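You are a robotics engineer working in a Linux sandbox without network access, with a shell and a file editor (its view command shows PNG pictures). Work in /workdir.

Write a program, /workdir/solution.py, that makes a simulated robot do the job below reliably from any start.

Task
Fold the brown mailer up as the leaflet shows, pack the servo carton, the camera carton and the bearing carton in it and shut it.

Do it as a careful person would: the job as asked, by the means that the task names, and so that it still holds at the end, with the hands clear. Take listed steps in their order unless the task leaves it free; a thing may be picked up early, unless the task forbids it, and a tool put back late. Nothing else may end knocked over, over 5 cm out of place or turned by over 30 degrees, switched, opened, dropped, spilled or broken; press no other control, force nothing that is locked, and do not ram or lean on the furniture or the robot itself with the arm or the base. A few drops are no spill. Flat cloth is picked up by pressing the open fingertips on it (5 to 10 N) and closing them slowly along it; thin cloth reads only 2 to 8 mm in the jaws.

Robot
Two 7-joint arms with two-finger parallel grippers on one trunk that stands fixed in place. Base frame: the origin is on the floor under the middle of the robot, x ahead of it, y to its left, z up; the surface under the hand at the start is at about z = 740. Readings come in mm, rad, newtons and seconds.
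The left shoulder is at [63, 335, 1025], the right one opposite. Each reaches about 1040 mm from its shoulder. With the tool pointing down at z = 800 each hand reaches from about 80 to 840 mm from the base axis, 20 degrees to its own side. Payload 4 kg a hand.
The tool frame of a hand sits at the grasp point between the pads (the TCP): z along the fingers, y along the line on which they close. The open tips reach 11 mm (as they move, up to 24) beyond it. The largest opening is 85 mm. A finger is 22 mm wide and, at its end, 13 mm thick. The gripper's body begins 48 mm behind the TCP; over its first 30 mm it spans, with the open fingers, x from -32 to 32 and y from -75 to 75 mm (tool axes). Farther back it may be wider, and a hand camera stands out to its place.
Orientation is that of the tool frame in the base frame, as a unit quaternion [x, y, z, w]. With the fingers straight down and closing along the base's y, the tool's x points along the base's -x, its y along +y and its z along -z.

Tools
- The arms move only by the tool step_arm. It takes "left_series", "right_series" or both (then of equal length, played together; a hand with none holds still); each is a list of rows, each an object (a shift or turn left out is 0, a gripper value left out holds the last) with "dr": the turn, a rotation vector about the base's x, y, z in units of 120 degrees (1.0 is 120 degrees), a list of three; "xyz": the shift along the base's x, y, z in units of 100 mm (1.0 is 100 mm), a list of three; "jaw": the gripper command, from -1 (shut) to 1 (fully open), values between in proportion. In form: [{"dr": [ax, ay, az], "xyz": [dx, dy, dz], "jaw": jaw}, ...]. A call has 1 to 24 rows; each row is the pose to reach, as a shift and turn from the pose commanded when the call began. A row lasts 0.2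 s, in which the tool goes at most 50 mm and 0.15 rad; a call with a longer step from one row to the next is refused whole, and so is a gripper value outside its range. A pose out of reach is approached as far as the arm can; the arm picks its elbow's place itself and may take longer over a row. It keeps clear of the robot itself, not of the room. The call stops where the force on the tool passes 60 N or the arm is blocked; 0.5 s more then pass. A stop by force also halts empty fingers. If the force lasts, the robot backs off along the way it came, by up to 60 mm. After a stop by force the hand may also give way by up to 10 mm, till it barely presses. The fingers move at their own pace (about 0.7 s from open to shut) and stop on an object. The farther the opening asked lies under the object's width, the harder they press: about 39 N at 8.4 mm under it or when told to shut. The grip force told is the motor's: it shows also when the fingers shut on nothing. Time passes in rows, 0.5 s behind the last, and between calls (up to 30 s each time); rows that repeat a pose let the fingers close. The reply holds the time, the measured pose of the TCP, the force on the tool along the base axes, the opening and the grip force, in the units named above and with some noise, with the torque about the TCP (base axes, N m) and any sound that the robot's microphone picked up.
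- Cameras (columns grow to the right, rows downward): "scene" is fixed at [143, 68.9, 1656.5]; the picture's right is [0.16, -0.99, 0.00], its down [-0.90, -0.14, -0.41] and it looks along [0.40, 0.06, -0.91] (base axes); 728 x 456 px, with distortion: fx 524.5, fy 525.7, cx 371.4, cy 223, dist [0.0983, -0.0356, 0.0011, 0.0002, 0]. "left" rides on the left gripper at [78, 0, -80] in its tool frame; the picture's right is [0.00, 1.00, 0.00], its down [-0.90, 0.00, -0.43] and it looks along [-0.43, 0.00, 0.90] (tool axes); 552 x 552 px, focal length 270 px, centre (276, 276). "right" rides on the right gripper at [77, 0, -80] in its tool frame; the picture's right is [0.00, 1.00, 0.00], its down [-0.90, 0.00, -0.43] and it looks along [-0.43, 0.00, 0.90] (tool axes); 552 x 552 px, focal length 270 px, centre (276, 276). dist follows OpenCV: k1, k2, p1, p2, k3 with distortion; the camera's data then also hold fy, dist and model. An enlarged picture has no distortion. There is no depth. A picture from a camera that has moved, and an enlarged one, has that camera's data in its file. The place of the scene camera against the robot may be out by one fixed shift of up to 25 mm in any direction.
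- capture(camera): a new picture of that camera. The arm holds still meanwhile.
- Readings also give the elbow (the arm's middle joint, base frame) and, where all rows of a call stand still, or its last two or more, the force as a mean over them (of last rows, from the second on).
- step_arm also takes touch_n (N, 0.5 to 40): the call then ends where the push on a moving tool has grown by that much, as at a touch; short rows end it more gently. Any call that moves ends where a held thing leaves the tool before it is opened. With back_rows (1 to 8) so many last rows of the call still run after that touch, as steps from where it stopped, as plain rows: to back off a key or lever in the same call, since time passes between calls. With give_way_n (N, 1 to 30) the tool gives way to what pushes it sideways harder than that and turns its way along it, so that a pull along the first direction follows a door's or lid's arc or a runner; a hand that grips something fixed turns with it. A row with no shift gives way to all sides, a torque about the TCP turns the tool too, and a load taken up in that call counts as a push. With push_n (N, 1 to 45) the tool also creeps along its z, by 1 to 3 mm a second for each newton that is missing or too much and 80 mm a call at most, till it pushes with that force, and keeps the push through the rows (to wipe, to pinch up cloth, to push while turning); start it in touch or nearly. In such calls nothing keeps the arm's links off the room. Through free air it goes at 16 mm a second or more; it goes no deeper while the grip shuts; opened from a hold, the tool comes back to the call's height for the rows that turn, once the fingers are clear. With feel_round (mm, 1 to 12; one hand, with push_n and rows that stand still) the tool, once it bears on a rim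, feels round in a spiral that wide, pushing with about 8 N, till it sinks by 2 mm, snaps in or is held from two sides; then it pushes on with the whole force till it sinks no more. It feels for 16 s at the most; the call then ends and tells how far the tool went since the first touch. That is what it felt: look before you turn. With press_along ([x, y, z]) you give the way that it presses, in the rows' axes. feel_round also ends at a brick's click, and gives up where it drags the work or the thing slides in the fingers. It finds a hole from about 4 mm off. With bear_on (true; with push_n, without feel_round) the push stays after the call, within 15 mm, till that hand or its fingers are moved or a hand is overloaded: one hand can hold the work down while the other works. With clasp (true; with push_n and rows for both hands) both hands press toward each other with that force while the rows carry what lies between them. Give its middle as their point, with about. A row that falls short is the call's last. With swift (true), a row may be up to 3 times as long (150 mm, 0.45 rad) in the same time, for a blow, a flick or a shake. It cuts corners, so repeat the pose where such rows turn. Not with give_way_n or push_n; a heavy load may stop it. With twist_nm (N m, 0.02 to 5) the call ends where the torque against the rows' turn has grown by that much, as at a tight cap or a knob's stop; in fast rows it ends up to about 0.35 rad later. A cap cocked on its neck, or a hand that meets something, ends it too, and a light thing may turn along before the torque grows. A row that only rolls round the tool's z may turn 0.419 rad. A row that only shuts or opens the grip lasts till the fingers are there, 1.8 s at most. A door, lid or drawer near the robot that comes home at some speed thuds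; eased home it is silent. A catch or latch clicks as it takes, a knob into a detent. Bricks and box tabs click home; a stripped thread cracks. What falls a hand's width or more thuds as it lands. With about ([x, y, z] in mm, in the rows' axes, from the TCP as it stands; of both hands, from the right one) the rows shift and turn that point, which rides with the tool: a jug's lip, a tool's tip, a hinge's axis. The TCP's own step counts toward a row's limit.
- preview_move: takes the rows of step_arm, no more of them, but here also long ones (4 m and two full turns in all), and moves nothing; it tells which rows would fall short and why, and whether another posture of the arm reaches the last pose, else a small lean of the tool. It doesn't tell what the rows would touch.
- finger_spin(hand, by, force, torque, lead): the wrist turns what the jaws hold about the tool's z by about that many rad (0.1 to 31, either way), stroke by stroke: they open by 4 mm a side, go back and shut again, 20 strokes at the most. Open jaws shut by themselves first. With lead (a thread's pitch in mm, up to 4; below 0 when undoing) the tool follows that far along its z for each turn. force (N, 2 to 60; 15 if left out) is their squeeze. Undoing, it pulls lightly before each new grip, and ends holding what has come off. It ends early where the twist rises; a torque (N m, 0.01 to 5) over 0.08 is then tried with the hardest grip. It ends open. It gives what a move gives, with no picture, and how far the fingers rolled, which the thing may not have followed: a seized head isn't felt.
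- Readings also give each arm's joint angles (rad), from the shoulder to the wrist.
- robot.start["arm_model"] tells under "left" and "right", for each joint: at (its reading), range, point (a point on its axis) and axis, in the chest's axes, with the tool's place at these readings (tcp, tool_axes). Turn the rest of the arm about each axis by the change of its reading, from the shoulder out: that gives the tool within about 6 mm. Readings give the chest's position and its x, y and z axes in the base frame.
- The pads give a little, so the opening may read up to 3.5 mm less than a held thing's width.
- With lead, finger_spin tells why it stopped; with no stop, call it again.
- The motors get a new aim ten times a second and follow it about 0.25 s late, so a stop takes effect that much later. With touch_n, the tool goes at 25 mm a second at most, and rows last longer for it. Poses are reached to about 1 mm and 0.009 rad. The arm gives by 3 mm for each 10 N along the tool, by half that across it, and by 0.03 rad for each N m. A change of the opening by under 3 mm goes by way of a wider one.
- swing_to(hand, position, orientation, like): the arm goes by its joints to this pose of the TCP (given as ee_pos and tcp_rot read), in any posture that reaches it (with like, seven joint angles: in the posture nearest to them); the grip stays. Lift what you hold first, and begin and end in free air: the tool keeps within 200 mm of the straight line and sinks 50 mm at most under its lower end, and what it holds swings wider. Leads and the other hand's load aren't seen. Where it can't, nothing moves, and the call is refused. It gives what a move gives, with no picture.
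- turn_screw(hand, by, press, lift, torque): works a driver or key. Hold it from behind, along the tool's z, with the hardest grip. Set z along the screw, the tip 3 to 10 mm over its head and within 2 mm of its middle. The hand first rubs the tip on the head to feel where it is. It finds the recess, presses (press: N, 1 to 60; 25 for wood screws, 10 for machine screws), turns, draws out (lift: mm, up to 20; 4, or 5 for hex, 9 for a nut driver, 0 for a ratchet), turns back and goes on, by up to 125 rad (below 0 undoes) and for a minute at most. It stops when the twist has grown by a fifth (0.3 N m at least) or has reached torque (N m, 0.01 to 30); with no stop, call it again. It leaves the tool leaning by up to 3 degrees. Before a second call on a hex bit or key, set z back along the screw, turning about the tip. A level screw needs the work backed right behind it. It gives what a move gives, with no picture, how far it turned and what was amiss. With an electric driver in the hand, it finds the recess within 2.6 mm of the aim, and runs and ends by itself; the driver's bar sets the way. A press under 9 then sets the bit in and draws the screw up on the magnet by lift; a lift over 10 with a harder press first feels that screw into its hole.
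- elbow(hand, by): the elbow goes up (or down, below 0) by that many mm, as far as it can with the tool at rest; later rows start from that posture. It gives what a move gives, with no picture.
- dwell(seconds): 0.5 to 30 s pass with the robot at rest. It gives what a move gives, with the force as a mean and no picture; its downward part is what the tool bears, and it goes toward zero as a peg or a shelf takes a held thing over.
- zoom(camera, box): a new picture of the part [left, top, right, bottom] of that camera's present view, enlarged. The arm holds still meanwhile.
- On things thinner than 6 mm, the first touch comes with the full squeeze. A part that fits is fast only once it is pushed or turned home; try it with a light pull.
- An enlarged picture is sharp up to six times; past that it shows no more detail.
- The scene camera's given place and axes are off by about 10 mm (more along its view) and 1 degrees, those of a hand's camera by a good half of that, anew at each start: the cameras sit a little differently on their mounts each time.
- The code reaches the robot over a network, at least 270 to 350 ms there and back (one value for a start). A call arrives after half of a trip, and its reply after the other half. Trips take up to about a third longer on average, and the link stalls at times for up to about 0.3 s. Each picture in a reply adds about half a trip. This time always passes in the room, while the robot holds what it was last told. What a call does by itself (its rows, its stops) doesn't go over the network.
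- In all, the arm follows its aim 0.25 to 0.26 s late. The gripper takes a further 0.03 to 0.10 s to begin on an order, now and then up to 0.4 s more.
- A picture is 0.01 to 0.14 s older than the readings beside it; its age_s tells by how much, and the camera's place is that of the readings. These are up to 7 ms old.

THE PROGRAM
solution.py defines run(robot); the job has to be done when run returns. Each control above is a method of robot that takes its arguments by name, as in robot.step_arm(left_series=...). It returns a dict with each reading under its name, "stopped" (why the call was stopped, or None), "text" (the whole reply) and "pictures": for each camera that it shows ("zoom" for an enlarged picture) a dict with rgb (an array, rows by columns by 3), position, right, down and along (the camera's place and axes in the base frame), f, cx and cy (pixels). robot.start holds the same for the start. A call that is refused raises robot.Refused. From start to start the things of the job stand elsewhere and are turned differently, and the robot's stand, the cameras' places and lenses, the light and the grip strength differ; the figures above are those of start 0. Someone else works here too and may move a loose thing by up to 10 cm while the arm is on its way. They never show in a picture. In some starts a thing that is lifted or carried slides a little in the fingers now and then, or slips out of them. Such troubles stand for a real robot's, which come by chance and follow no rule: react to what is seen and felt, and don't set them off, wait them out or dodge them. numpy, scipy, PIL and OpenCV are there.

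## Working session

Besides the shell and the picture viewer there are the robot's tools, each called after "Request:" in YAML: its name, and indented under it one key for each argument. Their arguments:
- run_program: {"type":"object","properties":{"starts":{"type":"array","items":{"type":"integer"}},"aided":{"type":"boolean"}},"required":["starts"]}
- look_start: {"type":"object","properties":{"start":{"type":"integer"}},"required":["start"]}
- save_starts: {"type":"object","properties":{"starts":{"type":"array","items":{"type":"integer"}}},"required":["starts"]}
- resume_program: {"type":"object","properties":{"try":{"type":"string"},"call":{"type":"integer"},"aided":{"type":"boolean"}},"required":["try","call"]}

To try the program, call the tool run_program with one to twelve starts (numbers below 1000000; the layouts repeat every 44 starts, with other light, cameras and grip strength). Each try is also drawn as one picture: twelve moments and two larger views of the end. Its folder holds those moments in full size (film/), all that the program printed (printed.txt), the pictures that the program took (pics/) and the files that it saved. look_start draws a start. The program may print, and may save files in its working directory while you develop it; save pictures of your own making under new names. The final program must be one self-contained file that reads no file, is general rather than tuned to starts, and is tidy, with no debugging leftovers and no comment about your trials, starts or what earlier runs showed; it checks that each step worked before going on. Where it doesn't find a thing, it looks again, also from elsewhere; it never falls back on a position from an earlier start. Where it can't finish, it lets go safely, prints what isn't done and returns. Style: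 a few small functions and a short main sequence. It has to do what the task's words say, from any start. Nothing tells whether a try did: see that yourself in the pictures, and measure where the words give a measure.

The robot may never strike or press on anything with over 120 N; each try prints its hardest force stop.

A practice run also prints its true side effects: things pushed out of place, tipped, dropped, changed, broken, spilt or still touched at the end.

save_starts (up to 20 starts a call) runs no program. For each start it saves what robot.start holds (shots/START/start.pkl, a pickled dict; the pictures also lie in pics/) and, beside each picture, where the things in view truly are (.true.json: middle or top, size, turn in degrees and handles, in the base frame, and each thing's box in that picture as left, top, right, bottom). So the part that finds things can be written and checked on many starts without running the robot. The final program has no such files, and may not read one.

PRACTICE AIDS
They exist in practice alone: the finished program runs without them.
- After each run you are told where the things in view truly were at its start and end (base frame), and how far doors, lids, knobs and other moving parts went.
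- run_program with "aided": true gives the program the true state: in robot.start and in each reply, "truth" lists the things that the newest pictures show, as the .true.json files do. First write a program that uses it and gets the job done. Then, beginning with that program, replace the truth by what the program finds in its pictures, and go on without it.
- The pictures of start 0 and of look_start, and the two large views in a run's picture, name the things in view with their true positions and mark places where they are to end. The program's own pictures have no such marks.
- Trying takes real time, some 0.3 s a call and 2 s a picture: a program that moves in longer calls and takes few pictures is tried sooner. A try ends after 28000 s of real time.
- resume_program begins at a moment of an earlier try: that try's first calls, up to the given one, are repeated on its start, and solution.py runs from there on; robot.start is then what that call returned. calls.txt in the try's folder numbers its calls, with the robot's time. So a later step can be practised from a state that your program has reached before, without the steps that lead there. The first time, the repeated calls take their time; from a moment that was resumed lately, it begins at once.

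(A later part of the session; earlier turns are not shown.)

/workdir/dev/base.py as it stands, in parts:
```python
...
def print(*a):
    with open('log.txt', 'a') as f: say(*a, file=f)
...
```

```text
truly, at the end (base frame, mm): brown mailer middle [473.0, 143.0, 741.0], turned -79.0 degrees; gear arm middle [360.0, 495.0, 757.0], turned -90.0 degrees; pin cap middle [360.0, 418.0, 752.0], turned 90.0 degrees; claw link middle [295.0, 495.0, 757.0], turned -90.0 degrees; parts board middle [410.0, 470.0, 747.0], turned -90.0 degrees; pin cap middle [295.0, 418.0, 752.0], turned 90.0 degrees; right claw finger middle [482.0, 512.0, 764.0], turned -90.0 degrees; brown mailer right wall top middle [489.0, 60.0, 802.0], turned to 87.4 degrees (shut 90.0, open 0.0); gear cover middle [488.0, 428.0, 756.0], turned -90.0 degrees; brown mailer right front ear middle [461.0, 55.0, 770.0], turned to 89.4 degrees (shut 90.0, open 0.0); brown mailer right outer wall middle [490.0, 58.0, 772.0], turned to 89.6 degrees (shut 90.0, open 0.0); brown mailer right lid wing middle [489.0, 68.0, 778.0], turned to 91.0 degrees (shut 90.0, open 0.0); brown mailer right inner wall middle [489.0, 64.0, 773.0], turned to 91.9 degrees (shut 90.0, open 0.0); brown mailer left wall top middle [456.0, 226.0, 802.0], turned to 83.6 degrees (shut 90.0, open 0.0); brown mailer lid middle [473.0, 143.0, 800.0], turned to 91.6 degrees (shut 90.0, open 0.0); brown mailer front wall middle [422.0, 133.0, 771.0], turned to 89.9 degrees (shut 90.0, open 0.0)
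truly, parts that move: brown mailer left lid wing turns from 90 (shut) to 0 (open) degrees: 0 at the start, 0 to 165.3 on the way, 90.8 at the end; brown mailer left back ear turns from 90 (shut) to 0 (open) degrees: 0 at the start, -1 to 148 on the way, 91.1 at the end; brown mailer lid turns from 90 (shut) to 0 (open) degrees: -0 at the start, -0 to 91.7 on the way, 91.6 at the end; brown mailer back wall turns from 90 (shut) to 0 (open) degrees: -0 at the start, -0.1 to 92.4 on the way, 90.6 at the end; brown mailer tuck flap turns from 90 (shut) to 0 (open) degrees: -0 at the start, -35.7 to 115.8 on the way, 88 at the end; brown mailer left outer wall turns from 90 (shut) to 0 (open) degrees: -0 at the start, -0.1 to 90.6 on the way, 89.6 at the end; brown mailer left wall top turns from 90 (shut) to 0 (open) degrees: -0 at the start, -3 to 87.6 on the way, 83.6 at the end; brown mailer left inner wall turns from 90 (shut) to 0 (open) degrees: -0 at the start, -0 to 126.7 on the way, 95.7 at the end
put_in: the bearing carton is not in the fingers
The mailer is folded, packed and shut.

start 815: the program ran to its end; ended at 1321 s after 610 calls; force stops 0; side effects: none; picture: runs/088_start815/film.png
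truly, at the start (base frame, mm): brown mailer middle [438.0, 61.0, 741.0], turned -85.0 degrees; servo carton middle [555.0, -95.0, 750.0], turned 123.0 degrees; brown mailer inside top [442.0, 61.0, 742.0], turned -85.0 degrees; camera carton middle [341.0, -119.0, 748.0], turned 94.0 degrees; bearing carton middle [658.0, -139.0, 748.0], turned -28.0 degrees; brown mailer left back ear middle [509.0, 173.0, 741.0], turned to 0.0 degrees (shut 90.0, open 0.0); brown mailer back wall middle [519.0, 67.0, 741.0], turned to -0.0 degrees (shut 90.0, open 0.0); brown mailer left lid wing middle [591.0, 173.0, 741.0], turned to 0.0 degrees (shut 90.0, open 0.0); brown mailer lid middle [599.0, 74.0, 741.0], turned to -0.0 degrees (shut 90.0, open 0.0); brown mailer left outer wall middle [428.0, 178.0, 741.0], turned to -0.0 degrees (shut 90.0, open 0.0); brown mailer left wall top middle [425.0, 211.0, 741.0], turned to -0.0 degrees (shut 90.0, open 0.0); brown mailer left inner wall middle [423.0, 243.0, 741.0], turned to -0.0 degrees (shut 90.0, open 0.0); brown mailer tuck flap middle [675.0, 80.0, 741.0], turned to -0.0 degrees (shut 90.0, open 0.0); brown mailer right back ear middle [526.0, -39.0, 741.0], turned to 0.0 degrees (shut 90.0, open 0.0); brown mailer right lid wing middle [607.0, -25.0, 741.0], turned to 0.0 degrees (shut 90.0, open 0.0); brown mailer left front ear middle [349.0, 160.0, 741.0], turned to -0.0 degrees (shut 90.0, open 0.0)
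truly, at the end (base frame, mm): brown mailer middle [471.0, 142.0, 741.0], turned -78.0 degrees; claw link middle [345.0, 495.0, 757.0], turned -90.0 degrees; gear arm middle [410.0, 495.0, 757.0], turned -90.0 degrees; pin cap middle [345.0, 418.0, 752.0], turned 90.0 degrees; pin cap middle [410.0, 418.0, 752.0], turned 90.0 degrees; parts board middle [460.0, 470.0, 747.0], turned -90.0 degrees; brown mailer right wall top middle [489.0, 59.0, 802.0], turned to 90.1 degrees (shut 90.0, open 0.0); brown mailer right front ear middle [460.0, 53.0, 770.0], turned to 89.4 degrees (shut 90.0, open 0.0); right claw finger middle [532.0, 512.0, 764.0], turned -90.0 degrees; brown mailer right outer wall middle [489.0, 56.0, 772.0], turned to 89.5 degrees (shut 90.0, open 0.0); brown mailer right lid wing middle [488.0, 67.0, 777.0], turned to 91.2 degrees (shut 90.0, open 0.0); gear cover middle [538.0, 428.0, 756.0], turned -90.0 degrees; brown mailer right inner wall middle [488.0, 62.0, 772.0], turned to 89.2 degrees (shut 90.0, open 0.0); brown mailer left wall top middle [454.0, 224.0, 802.0], turned to 89.5 degrees (shut 90.0, open 0.0); brown mailer lid middle [472.0, 142.0, 800.0], turned to 91.1 degrees (shut 90.0, open 0.0); brown mailer front wall middle [421.0, 131.0, 771.0], turned to 89.2 degrees (shut 90.0, open 0.0)
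truly, parts that move: brown mailer left back ear turns from 90 (shut) to 0 (open) degrees: 0 at the start, -0.9 to 144.8 on the way, 91.1 at the end; brown mailer back wall turns from 90 (shut) to 0 (open) degrees: -0 at the start, -0.1 to 92.4 on the way, 91.1 at the end; brown mailer left lid wing turns from 90 (shut) to 0 (open) degrees: 0 at the start, 0 to 163.8 on the way, 90 at the end; brown mailer lid turns from 90 (shut) to 0 (open) degrees: -0 at the start, -0.2 to 91.3 on the way, 91.1 at the end; brown mailer left outer wall turns from 90 (shut) to 0 (open) degrees: -0 at the start, -0 to 90.5 on the way, 89.5 at the end; brown mailer left wall top turns from 90 (shut) to 0 (open) degrees: -0 at the start, -3.6 to 90.6 on the way, 89.5 at the end; brown mailer left inner wall turns from 90 (shut) to 0 (open) degrees: -0 at the start, -0 to 125.4 on the way, 89.8 at the end; brown mailer tuck flap turns from 90 (shut) to 0 (open) degrees: -0 at the start, -37.1 to 114.4 on the way, 88.5 at the end
The mailer is folded, packed and shut.

start 819: the program ran to its end; ended at 1366 s after 634 calls; force stops 0; side effects: none; picture: runs/088_start819/film.png
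truly, at the start (base frame, mm): brown mailer middle [356.0, 193.0, 741.0], turned -109.0 degrees; servo carton middle [527.0, -50.0, 750.0], turned 88.0 degrees; brown mailer inside top [360.0, 192.0, 742.0], turned -109.0 degrees; camera carton middle [595.0, -126.0, 748.0], turned -103.0 degrees; bearing carton middle [688.0, -102.0, 748.0], turned 107.0 degrees; brown mailer left lid wing middle [541.0, 235.0, 741.0], turned to 0.0 degrees (shut 90.0, open 0.0); brown mailer left back ear middle [466.0, 268.0, 741.0], turned to 0.0 degrees (shut 90.0, open 0.0); brown mailer lid middle [509.0, 141.0, 741.0], turned to -0.0 degrees (shut 90.0, open 0.0); brown mailer back wall middle [433.0, 167.0, 741.0], turned to -0.0 degrees (shut 90.0, open 0.0); brown mailer tuck flap middle [582.0, 116.0, 741.0], turned to -0.0 degrees (shut 90.0, open 0.0); brown mailer left outer wall middle [394.0, 304.0, 741.0], turned to -0.0 degrees (shut 90.0, open 0.0); brown mailer right lid wing middle [477.0, 46.0, 741.0], turned to 0.0 degrees (shut 90.0, open 0.0); brown mailer left wall top middle [404.0, 335.0, 741.0], turned to -0.0 degrees (shut 90.0, open 0.0); brown mailer right back ear middle [397.0, 66.0, 741.0], turned to 0.0 degrees (shut 90.0, open 0.0); brown mailer left inner wall middle [415.0, 366.0, 741.0], turned to -0.0 degrees (shut 90.0, open 0.0); brown mailer right inner wall middle [297.0, 20.0, 741.0], turned to -0.0 degrees (shut 90.0, open 0.0)
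truly, at the end (base frame, mm): brown mailer middle [470.0, 139.0, 741.0], turned -79.0 degrees; pin cap middle [345.0, 468.0, 752.0], turned 90.0 degrees; pin cap middle [410.0, 468.0, 752.0], turned 90.0 degrees; claw link middle [345.0, 545.0, 757.0], turned -90.0 degrees; gear arm middle [410.0, 545.0, 757.0], turned -90.0 degrees; brown mailer right wall top middle [486.0, 56.0, 802.0], turned to 84.8 degrees (shut 90.0, open 0.0); parts board middle [460.0, 520.0, 747.0], turned -90.0 degrees; brown mailer right front ear middle [458.0, 51.0, 770.0], turned to 89.5 degrees (shut 90.0, open 0.0); brown mailer right outer wall middle [487.0, 54.0, 772.0], turned to 89.6 degrees (shut 90.0, open 0.0); brown mailer right lid wing middle [487.0, 64.0, 778.0], turned to 91.0 degrees (shut 90.0, open 0.0); brown mailer right inner wall middle [485.0, 60.0, 773.0], turned to 94.5 degrees (shut 90.0, open 0.0); gear cover middle [538.0, 478.0, 756.0], turned -90.0 degrees; right claw finger middle [532.0, 562.0, 764.0], turned -90.0 degrees; brown mailer lid middle [471.0, 140.0, 800.0], turned to 92.4 degrees (shut 90.0, open 0.0); brown mailer left wall top middle [453.0, 222.0, 802.0], turned to 84.4 degrees (shut 90.0, open 0.0); brown mailer front wall middle [420.0, 129.0, 771.0], turned to 90.7 degrees (shut 90.0, open 0.0)
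truly, parts that move: brown mailer left lid wing turns from 90 (shut) to 0 (open) degrees: 0 at the start, 0 to 162.9 on the way, 90.1 at the end; brown mailer left back ear turns from 90 (shut) to 0 (open) degrees: 0 at the start, -0.9 to 148.7 on the way, 91 at the end; brown mailer lid turns from 90 (shut) to 0 (open) degrees: -0 at the start, -0.8 to 92.5 on the way, 92.4 at the end; brown mailer back wall turns from 90 (shut) to 0 (open) degrees: -0 at the start, -0.1 to 92.4 on the way, 89.8 at the end; brown mailer tuck flap turns from 90 (shut) to 0 (open) degrees: -0 at the start, -36.9 to 117.6 on the way, 87.1 at the end; brown mailer left outer wall turns from 90 (shut) to 0 (open) degrees: -0 at the start, -0 to 90.6 on the way, 89.6 at the end; brown mailer right lid wing turns from 90 (shut) to 0 (open) degrees: 0 at the start, -1.6 to 163.5 on the way, 91 at the end; brown mailer left wall top turns from 90 (shut) to 0 (open) degrees: -0 at the start, -2 to 87.8 on the way, 84.4 at the end
raise_front: the front crease stands at 0 degrees
The mailer is folded, packed and shut.

start 823: the program ran to its end; ended at 1301 s after 590 calls; force stops 0; side effects: none; picture: runs/088_start823/film.png
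truly, at the start (base frame, mm): brown mailer middle [417.0, 10.0, 741.0], turned -106.0 degrees; servo carton middle [465.0, -177.0, 750.0], turned -66.0 degrees; brown mailer inside top [421.0, 9.0, 742.0], turned -106.0 degrees; camera carton middle [726.0, -155.0, 748.0], turned -38.0 degrees; bearing carton middle [595.0, -205.0, 748.0], turned -157.0 degrees; brown mailer left back ear middle [523.0, 90.0, 741.0], turned to 0.0 degrees (shut 90.0, open 0.0); brown mailer left lid wing middle [600.0, 61.0, 741.0], turned to 0.0 degrees (shut 90.0, open 0.0); brown mailer left outer wall middle [450.0, 123.0, 741.0], turned to -0.0 degrees (shut 90.0, open 0.0); brown mailer left wall top middle [459.0, 155.0, 741.0], turned to -0.0 degrees (shut 90.0, open 0.0); brown mailer left inner wall middle [468.0, 186.0, 741.0], turned to -0.0 degrees (shut 90.0, open 0.0); brown mailer back wall middle [496.0, -13.0, 741.0], turned to -0.0 degrees (shut 90.0, open 0.0); brown mailer lid middle [572.0, -35.0, 741.0], turned to -0.0 degrees (shut 90.0, open 0.0); blue lead middle [471.0, -415.0, 742.0]; brown mailer left front ear middle [370.0, 134.0, 741.0], turned to -0.0 degrees (shut 90.0, open 0.0); blue plug middle [579.0, -385.0, 745.0], turned -90.0 degrees; brown mailer tuck flap middle [646.0, -56.0, 741.0], turned to -0.0 degrees (shut 90.0, open 0.0)
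truly, at the end (base frame, mm): brown mailer middle [472.0, 140.0, 741.0], turned -79.0 degrees; brown mailer right wall top middle [488.0, 57.0, 802.0], turned to 87.2 degrees (shut 90.0, open 0.0); pin cap middle [460.0, 418.0, 752.0], turned 90.0 degrees; brown mailer right front ear middle [460.0, 52.0, 770.0], turned to 89.4 degrees (shut 90.0, open 0.0); brown mailer right outer wall middle [489.0, 54.0, 772.0], turned to 89.6 degrees (shut 90.0, open 0.0); brown mailer right lid wing middle [488.0, 65.0, 778.0], turned to 91.7 degrees (shut 90.0, open 0.0); parts board middle [510.0, 470.0, 747.0], turned -90.0 degrees; brown mailer right inner wall middle [488.0, 60.0, 773.0], turned to 92.1 degrees (shut 90.0, open 0.0); brown mailer lid middle [473.0, 140.0, 800.0], turned to 91.5 degrees (shut 90.0, open 0.0); brown mailer front wall middle [422.0, 130.0, 771.0], turned to 89.7 degrees (shut 90.0, open 0.0); brown mailer tuck flap middle [424.0, 131.0, 771.0], turned to 88.1 degrees (shut 90.0, open 0.0); brown mailer left wall top middle [456.0, 223.0, 802.0], turned to 86.6 degrees (shut 90.0, open 0.0); gear cover middle [588.0, 428.0, 756.0], turned -90.0 degrees; brown mailer left outer wall middle [455.0, 226.0, 772.0], turned to 89.6 degrees (shut 90.0, open 0.0); brown mailer left front ear middle [427.0, 217.0, 770.0], turned to 89.4 degrees (shut 90.0, open 0.0); brown mailer left lid wing middle [458.0, 216.0, 778.0], turned to 91.1 degrees (shut 90.0, open 0.0)
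truly, parts that move: brown mailer left back ear turns from 90 (shut) to 0 (open) degrees: 0 at the start, -1 to 151.6 on the way, 89.4 at the end; brown mailer left lid wing turns from 90 (shut) to 0 (open) degrees: 0 at the start, 0 to 165.2 on the way, 91.1 at the end; brown mailer left outer wall turns from 90 (shut) to 0 (open) degrees: -0 at the start, -0 to 90.6 on the way, 89.6 at the end; brown mailer left wall top turns from 90 (shut) to 0 (open) degrees: -0 at the start, -2.8 to 87.7 on the way, 86.6 at the end; brown mailer left inner wall turns from 90 (shut) to 0 (open) degrees: -0 at the start, -0 to 127.6 on the way, 92.7 at the end; brown mailer back wall turns from 90 (shut) to 0 (open) degrees: -0 at the start, -0.1 to 141.6 on the way, 90.7 at the end; brown mailer lid turns from 90 (shut) to 0 (open) degrees: -0 at the start, -0.6 to 91.6 on the way, 91.5 at the end; brown mailer left front ear turns from 90 (shut) to 0 (open) degrees: -0 at the start, -10.2 to 145 on the way, 89.4 at the end
The mailer is folded, packed and shut.

start 827: the program ran to its end; ended at 1322 s after 610 calls; force stops 0; side effects: none; picture: runs/088_start827/film.png
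truly, at the start (base frame, mm): brown mailer middle [512.0, 99.0, 741.0], turned -45.0 degrees; servo carton middle [505.0, -206.0, 750.0], turned -123.0 degrees; brown mailer inside top [515.0, 102.0, 742.0], turned -45.0 degrees; camera carton middle [615.0, -122.0, 748.0], turned -143.0 degrees; bearing carton middle [510.0, -118.0, 748.0], turned -81.0 degrees; brown mailer left back ear middle [493.0, 231.0, 741.0], turned to 0.0 degrees (shut 90.0, open 0.0); blue plug middle [578.0, -435.0, 745.0], turned -90.0 degrees; brown mailer left outer wall middle [429.0, 182.0, 741.0], turned to -0.0 degrees (shut 90.0, open 0.0); brown mailer left lid wing middle [556.0, 284.0, 741.0], turned to 0.0 degrees (shut 90.0, open 0.0); blue lead middle [471.0, -465.0, 742.0]; brown mailer left wall top middle [405.0, 205.0, 741.0], turned to -0.0 degrees (shut 90.0, open 0.0); brown mailer back wall middle [570.0, 157.0, 741.0], turned to -0.0 degrees (shut 90.0, open 0.0); brown mailer left inner wall middle [383.0, 228.0, 741.0], turned to -0.0 degrees (shut 90.0, open 0.0); pin cap middle [460.0, 368.0, 752.0], turned 90.0 degrees; brown mailer lid middle [626.0, 214.0, 741.0], turned to -0.0 degrees (shut 90.0, open 0.0); pin cap middle [395.0, 368.0, 752.0], turned 90.0 degrees
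truly, at the end (base frame, mm): brown mailer right wall top middle [489.0, 12.0, 802.0], turned to 83.9 degrees (shut 90.0, open 0.0); claw link middle [395.0, 445.0, 757.0], turned -90.0 degrees; gear arm middle [460.0, 445.0, 757.0], turned -90.0 degrees; brown mailer right front ear middle [460.0, 6.0, 770.0], turned to 89.4 degrees (shut 90.0, open 0.0); brown mailer right lid wing middle [488.0, 19.0, 778.0], turned to 89.8 degrees (shut 90.0, open 0.0); pin cap middle [395.0, 368.0, 752.0], turned 90.0 degrees; brown mailer right outer wall middle [490.0, 10.0, 772.0], turned to 89.6 degrees (shut 90.0, open 0.0); brown mailer right inner wall middle [488.0, 16.0, 773.0], turned to 95.4 degrees (shut 90.0, open 0.0); pin cap middle [460.0, 368.0, 752.0], turned 90.0 degrees; brown mailer lid middle [472.0, 95.0, 800.0], turned to 91.1 degrees (shut 90.0, open 0.0); brown mailer front wall middle [421.0, 84.0, 771.0], turned to 89.3 degrees (shut 90.0, open 0.0); brown mailer tuck flap middle [423.0, 85.0, 771.0], turned to 88.5 degrees (shut 90.0, open 0.0); parts board middle [510.0, 420.0, 747.0], turned -90.0 degrees; right claw finger middle [582.0, 462.0, 764.0], turned -90.0 degrees; brown mailer back wall middle [521.0, 106.0, 772.0], turned to 91.1 degrees (shut 90.0, open 0.0); brown mailer left wall top middle [454.0, 178.0, 802.0], turned to 84.1 degrees (shut 90.0, open 0.0)
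truly, parts that move: brown mailer left back ear turns from 90 (shut) to 0 (open) degrees: 0 at the start, -1 to 151 on the way, 89.5 at the end; brown mailer left outer wall turns from 90 (shut) to 0 (open) degrees: -0 at the start, -0 to 90.5 on the way, 89.6 at the end; brown mailer left lid wing turns from 90 (shut) to 0 (open) degrees: 0 at the start, 0 to 163 on the way, 89.8 at the end; brown mailer left wall top turns from 90 (shut) to 0 (open) degrees: -0 at the start, -2.9 to 86.6 on the way, 84.1 at the end; brown mailer back wall turns from 90 (shut) to 0 (open) degrees: -0 at the start, -0 to 92.4 on the way, 91.1 at the end; brown mailer left inner wall turns from 90 (shut) to 0 (open) degrees: -0 at the start, -0 to 127.4 on the way, 95.1 at the end; brown mailer lid turns from 90 (shut) to 0 (open) degrees: -0 at the start, -0 to 91.3 on the way, 91.1 at the end; brown mailer right front ear turns from 90 (shut) to 0 (open) degrees: -0 at the start, -11.1 to 152.1 on the way, 89.4 at the end
The mailer is folded, packed and shut.

start 829: the program ran to its end; ended at 1388 s after 650 calls; force stops 2, the hardest at 60 N; side effects: none; picture: runs/088_start829/film.png
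truly, at the start (base frame, mm): brown mailer middle [304.0, 188.0, 741.0], turned -106.0 degrees; servo carton middle [375.0, -76.0, 750.0], turned -46.0 degrees; brown mailer inside top [307.0, 187.0, 742.0], turned -106.0 degrees; camera carton middle [503.0, -65.0, 748.0], turned 155.0 degrees; bearing carton middle [659.0, -49.0, 748.0], turned 178.0 degrees; brown mailer left lid wing middle [487.0, 239.0, 741.0], turned to 0.0 degrees (shut 90.0, open 0.0); gear cover middle [488.0, 528.0, 756.0], turned -90.0 degrees; brown mailer left back ear middle [410.0, 268.0, 741.0], turned to 0.0 degrees (shut 90.0, open 0.0); leaflet middle [762.0, 220.0, 873.0], turned -89.0 degrees; brown mailer left inner wall middle [354.0, 363.0, 741.0], turned to -0.0 degrees (shut 90.0, open 0.0); brown mailer left wall top middle [345.0, 332.0, 741.0], turned to -0.0 degrees (shut 90.0, open 0.0); brown mailer right lid wing middle [432.0, 47.0, 741.0], turned to 0.0 degrees (shut 90.0, open 0.0); brown mailer left outer wall middle [336.0, 301.0, 741.0], turned to -0.0 degrees (shut 90.0, open 0.0); blue plug middle [478.0, -285.0, 745.0], turned -90.0 degrees; brown mailer lid middle [459.0, 143.0, 741.0], turned to -0.0 degrees (shut 90.0, open 0.0); pin cap middle [360.0, 518.0, 752.0], turned 90.0 degrees
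truly, at the end (base frame, mm): brown mailer middle [496.0, 195.0, 741.0], turned -81.0 degrees; pin cap middle [360.0, 518.0, 752.0], turned 90.0 degrees; pin cap middle [295.0, 518.0, 752.0], turned 90.0 degrees; gear arm middle [360.0, 595.0, 757.0], turned -90.0 degrees; gear cover middle [488.0, 528.0, 756.0], turned -90.0 degrees; parts board middle [410.0, 570.0, 747.0], turned -90.0 degrees; claw link middle [295.0, 595.0, 757.0], turned -90.0 degrees; brown mailer left wall top middle [482.0, 278.0, 802.0], turned to 85.0 degrees (shut 90.0, open 0.0); right claw finger middle [482.0, 612.0, 764.0], turned -90.0 degrees; brown mailer right wall top middle [509.0, 111.0, 802.0], turned to 84.7 degrees (shut 90.0, open 0.0); brown mailer left front ear middle [453.0, 273.0, 770.0], turned to 89.4 degrees (shut 90.0, open 0.0); brown mailer left outer wall middle [481.0, 281.0, 772.0], turned to 89.6 degrees (shut 90.0, open 0.0); brown mailer left lid wing middle [483.0, 271.0, 779.0], turned to 89.1 degrees (shut 90.0, open 0.0); brown mailer left inner wall middle [482.0, 275.0, 773.0], turned to 94.3 degrees (shut 90.0, open 0.0); brown mailer right front ear middle [481.0, 107.0, 770.0], turned to 89.4 degrees (shut 90.0, open 0.0); blue plug middle [478.0, -285.0, 745.0], turned -90.0 degrees
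truly, parts that move: brown mailer left lid wing turns from 90 (shut) to 0 (open) degrees: 0 at the start, 0 to 161.5 on the way, 89.1 at the end; brown mailer left back ear turns from 90 (shut) to 0 (open) degrees: 0 at the start, -1 to 146.4 on the way, 89.4 at the end; brown mailer left inner wall turns from 90 (shut) to 0 (open) degrees: -0 at the start, -0 to 126.6 on the way, 94.3 at the end; brown mailer left wall top turns from 90 (shut) to 0 (open) degrees: -0 at the start, -2.9 to 87.2 on the way, 85 at the end; brown mailer right lid wing turns from 90 (shut) to 0 (open) degrees: 0 at the start, 0 to 163.6 on the way, 90.1 at the end; brown mailer left outer wall turns from 90 (shut) to 0 (open) degrees: -0 at the start, -0 to 90.6 on the way, 89.6 at the end; brown mailer lid turns from 90 (shut) to 0 (open) degrees: -0 at the start, -0 to 90.1 on the way, 89.7 at the end; brown mailer right inner wall turns from 90 (shut) to 0 (open) degrees: -0 at the start, -0 to 126.2 on the way, 94.6 at the end
raise_front: the front crease stands at 0 degrees
The mailer is folded, packed and shut.

start 833: the program ran to its end; ended at 1322 s after 632 calls; force stops 0; side effects: none; picture: runs/088_start833/film.png
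truly, at the start (base frame, mm): brown mailer middle [518.0, 130.0, 741.0], turned -77.0 degrees; servo carton middle [605.0, -131.0, 750.0], turned 56.0 degrees; brown mailer inside top [522.0, 131.0, 742.0], turned -77.0 degrees; camera carton middle [410.0, -104.0, 748.0], turned 172.0 degrees; bearing carton middle [728.0, -119.0, 748.0], turned -6.0 degrees; brown mailer right inner wall middle [561.0, -48.0, 741.0], turned to -0.0 degrees (shut 90.0, open 0.0); brown mailer right wall top middle [553.0, -16.0, 741.0], turned to -0.0 degrees (shut 90.0, open 0.0); brown mailer front wall middle [439.0, 111.0, 741.0], turned to 0.0 degrees (shut 90.0, open 0.0); brown mailer left front ear middle [416.0, 215.0, 741.0], turned to -0.0 degrees (shut 90.0, open 0.0); brown mailer right front ear middle [465.0, 8.0, 741.0], turned to -0.0 degrees (shut 90.0, open 0.0); brown mailer right outer wall middle [545.0, 16.0, 741.0], turned to -0.0 degrees (shut 90.0, open 0.0); brown mailer left outer wall middle [491.0, 245.0, 741.0], turned to -0.0 degrees (shut 90.0, open 0.0); brown mailer left wall top middle [483.0, 277.0, 741.0], turned to -0.0 degrees (shut 90.0, open 0.0); brown mailer left inner wall middle [476.0, 308.0, 741.0], turned to -0.0 degrees (shut 90.0, open 0.0); brown mailer back wall middle [598.0, 149.0, 741.0], turned to -0.0 degrees (shut 90.0, open 0.0); brown mailer left back ear middle [571.0, 252.0, 741.0], turned to 0.0 degrees (shut 90.0, open 0.0)
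truly, at the end (base frame, mm): brown mailer middle [471.0, 139.0, 741.0], turned -78.0 degrees; claw link middle [445.0, 495.0, 757.0], turned -90.0 degrees; pin cap middle [445.0, 418.0, 752.0], turned 90.0 degrees; brown mailer right wall top middle [488.0, 57.0, 802.0], turned to 88.2 degrees (shut 90.0, open 0.0); gear arm middle [510.0, 495.0, 757.0], turned -90.0 degrees; pin cap middle [510.0, 418.0, 752.0], turned 90.0 degrees; brown mailer right lid wing middle [487.0, 64.0, 778.0], turned to 90.7 degrees (shut 90.0, open 0.0); brown mailer right outer wall middle [489.0, 54.0, 772.0], turned to 89.5 degrees (shut 90.0, open 0.0); brown mailer right inner wall middle [488.0, 60.0, 772.0], turned to 91.1 degrees (shut 90.0, open 0.0); parts board middle [560.0, 470.0, 747.0], turned -90.0 degrees; brown mailer lid middle [471.0, 139.0, 801.0], turned to 90.1 degrees (shut 90.0, open 0.0); brown mailer left wall top middle [453.0, 222.0, 802.0], turned to 90.1 degrees (shut 90.0, open 0.0); brown mailer tuck flap middle [423.0, 129.0, 773.0], turned to 89.5 degrees (shut 90.0, open 0.0); brown mailer front wall middle [420.0, 128.0, 771.0], turned to 89.2 degrees (shut 90.0, open 0.0); brown mailer left outer wall middle [452.0, 225.0, 772.0], turned to 89.5 degrees (shut 90.0, open 0.0); brown mailer left lid wing middle [454.0, 215.0, 778.0], turned to 89.7 degrees (shut 90.0, open 0.0)
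truly, parts that move: brown mailer right inner wall turns from 90 (shut) to 0 (open) degrees: -0 at the start, -0 to 127.9 on the way, 91.1 at the end; brown mailer right wall top turns from 90 (shut) to 0 (open) degrees: -0 at the start, -2.8 to 92 on the way, 88.2 at the end; brown mailer front wall turns from 90 (shut) to 0 (open) degrees: 0 at the start, 0 to 142.2 on the way, 89.2 at the end; brown mailer left front ear turns from 90 (shut) to 0 (open) degrees: -0 at the start, -7.8 to 147.8 on the way, 90 at the end; brown mailer right front ear turns from 90 (shut) to 0 (open) degrees: -0 at the start, -7.8 to 150 on the way, 89.4 at the end; brown mailer right outer wall turns from 90 (shut) to 0 (open) degrees: -0 at the start, -0.9 to 90.5 on the way, 89.5 at the end; brown mailer left outer wall turns from 90 (shut) to 0 (open) degrees: -0 at the start, -0 to 90.6 on the way, 89.5 at the end; brown mailer left wall top turns from 90 (shut) to 0 (open) degrees: -0 at the start, -3.1 to 91.2 on the way, 90.1 at the end
The mailer is folded, packed and shut.
```

```bash
cd /workdir && export OMP_NUM_THREADS=1 OPENBLAS_NUM_THREADS=1 && dev/both 088
```

```text
(no output)
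```

View /workdir/dev/s.png

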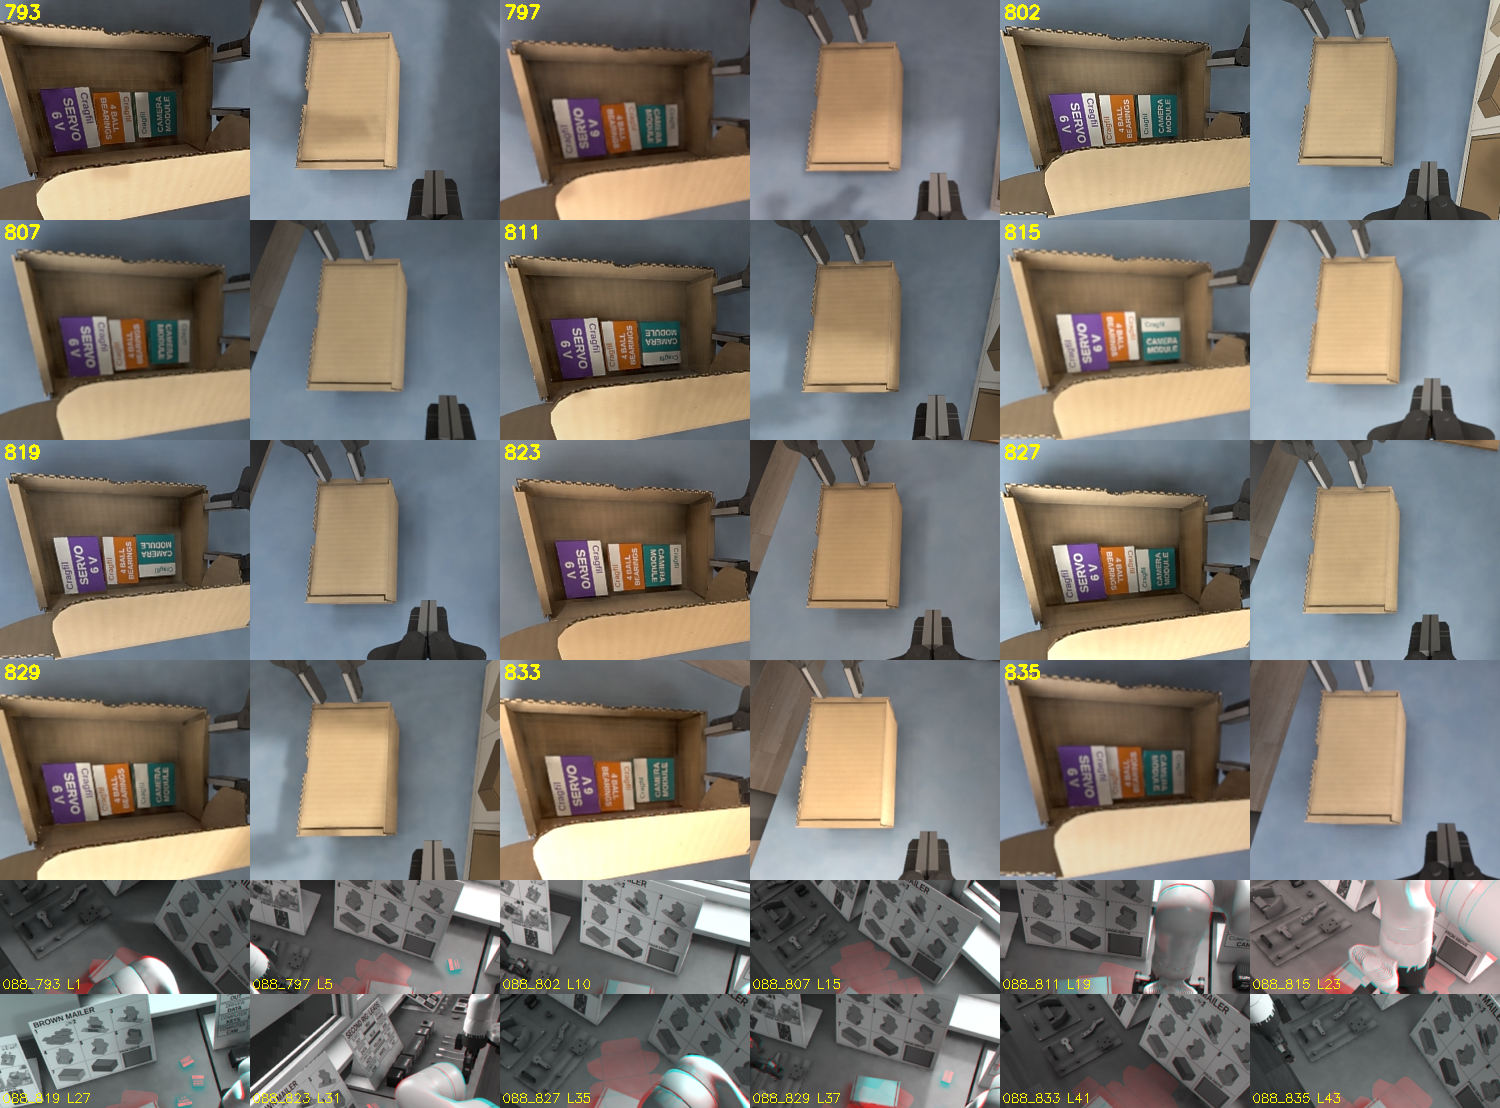

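```bash
cd /workdir && python3 - <<'E'
import glob,json
from PIL import Image,ImageDraw
rows=[]
for s,a,b in ((802,440,585),(811,505,580)):
    fs=[f for f in sorted(glob.glob('runs/088_start%d/pics/*_right.png'%s)) if a<=int(f.split('/')[-1][:3])<=b]
    print(s,[f.split('/')[-1][:3] for f in fs]); rows+=fs+[None]*(-len(fs)%7)
w=215; S=Image.new('RGB',(w*7,w*(len(rows)//7)))
for k,f in enumerate(rows):
    if f:
        im=Image.open(f).convert('RGB').resize((w,w)); ImageDraw.Draw(im).text((5,5),f[14:17]+' '+f.split('/')[-1][:3],fill=(255,255,0)); S.paste(im,(k%7*w,k//7*w))
S.save('dev/s.png')
E
```

```text
802 ['447', '449', '459', '472', '479', '482', '492', '496', '498', '508', '518', '520', '531', '535', '537', '547', '557', '563', '566']
811 ['508', '510', '522', '524', '535', '544', '549', '552']
```

View /workdir/dev/s.png

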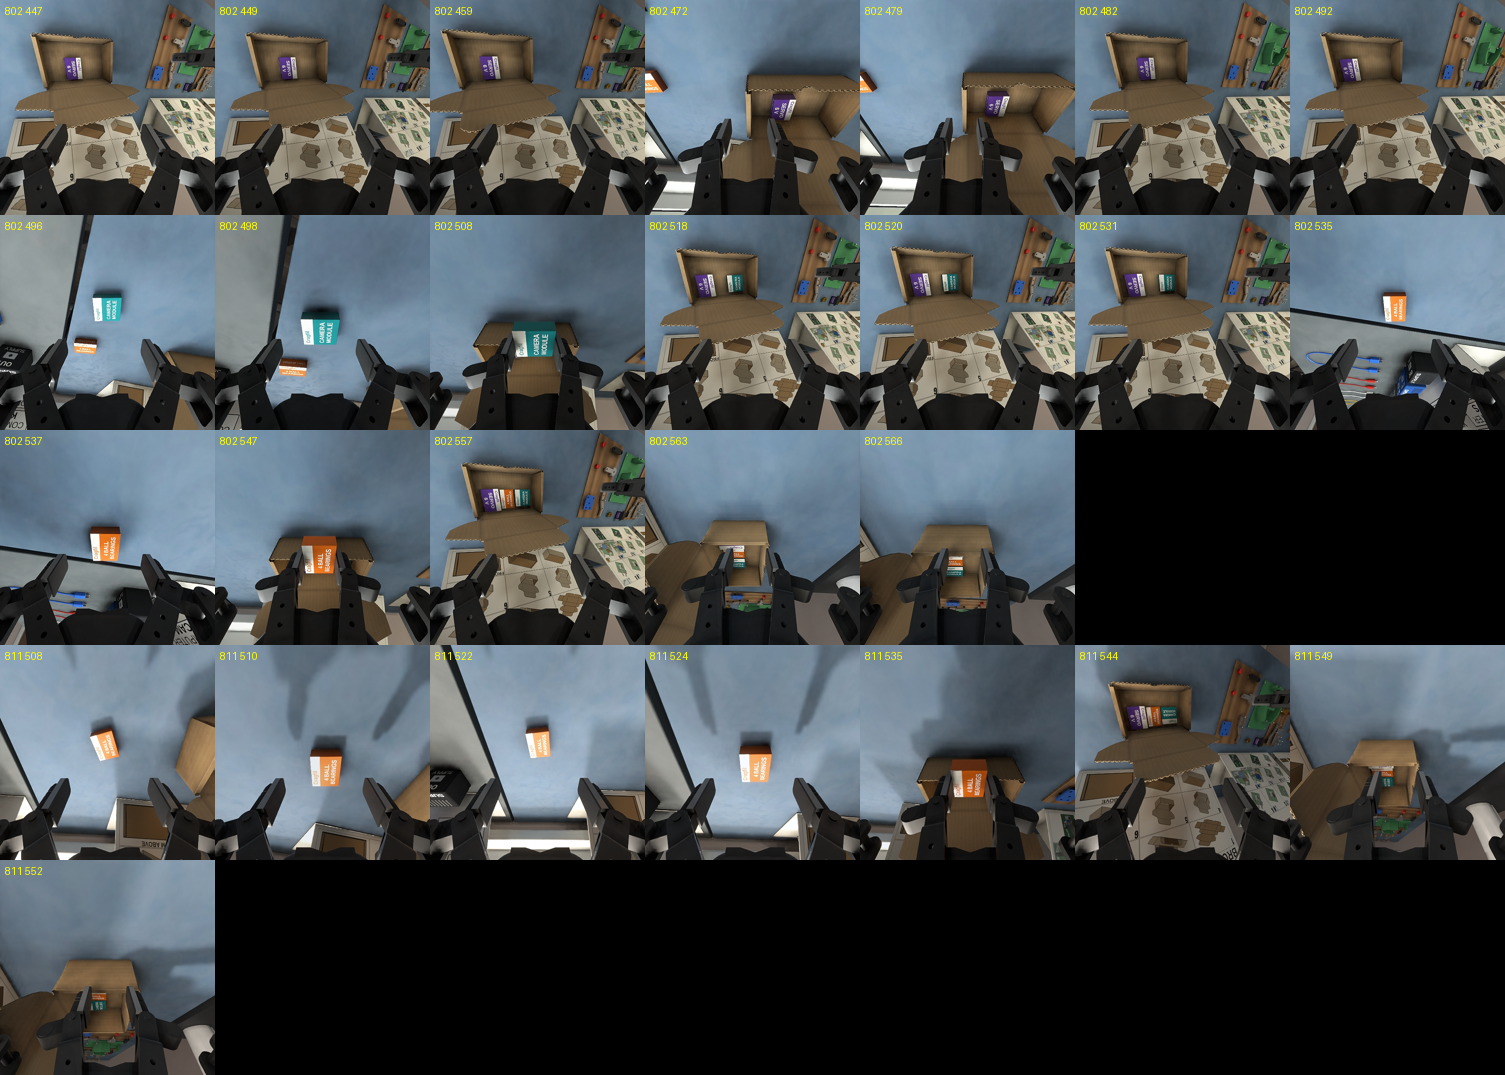

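```bash
cd /workdir && cmp solution.py dev/final_088.py && cmp solution.py runs/088_start835/solution.py && echo "solution.py is the tested file"
```

```text
solution.py is the tested file
```

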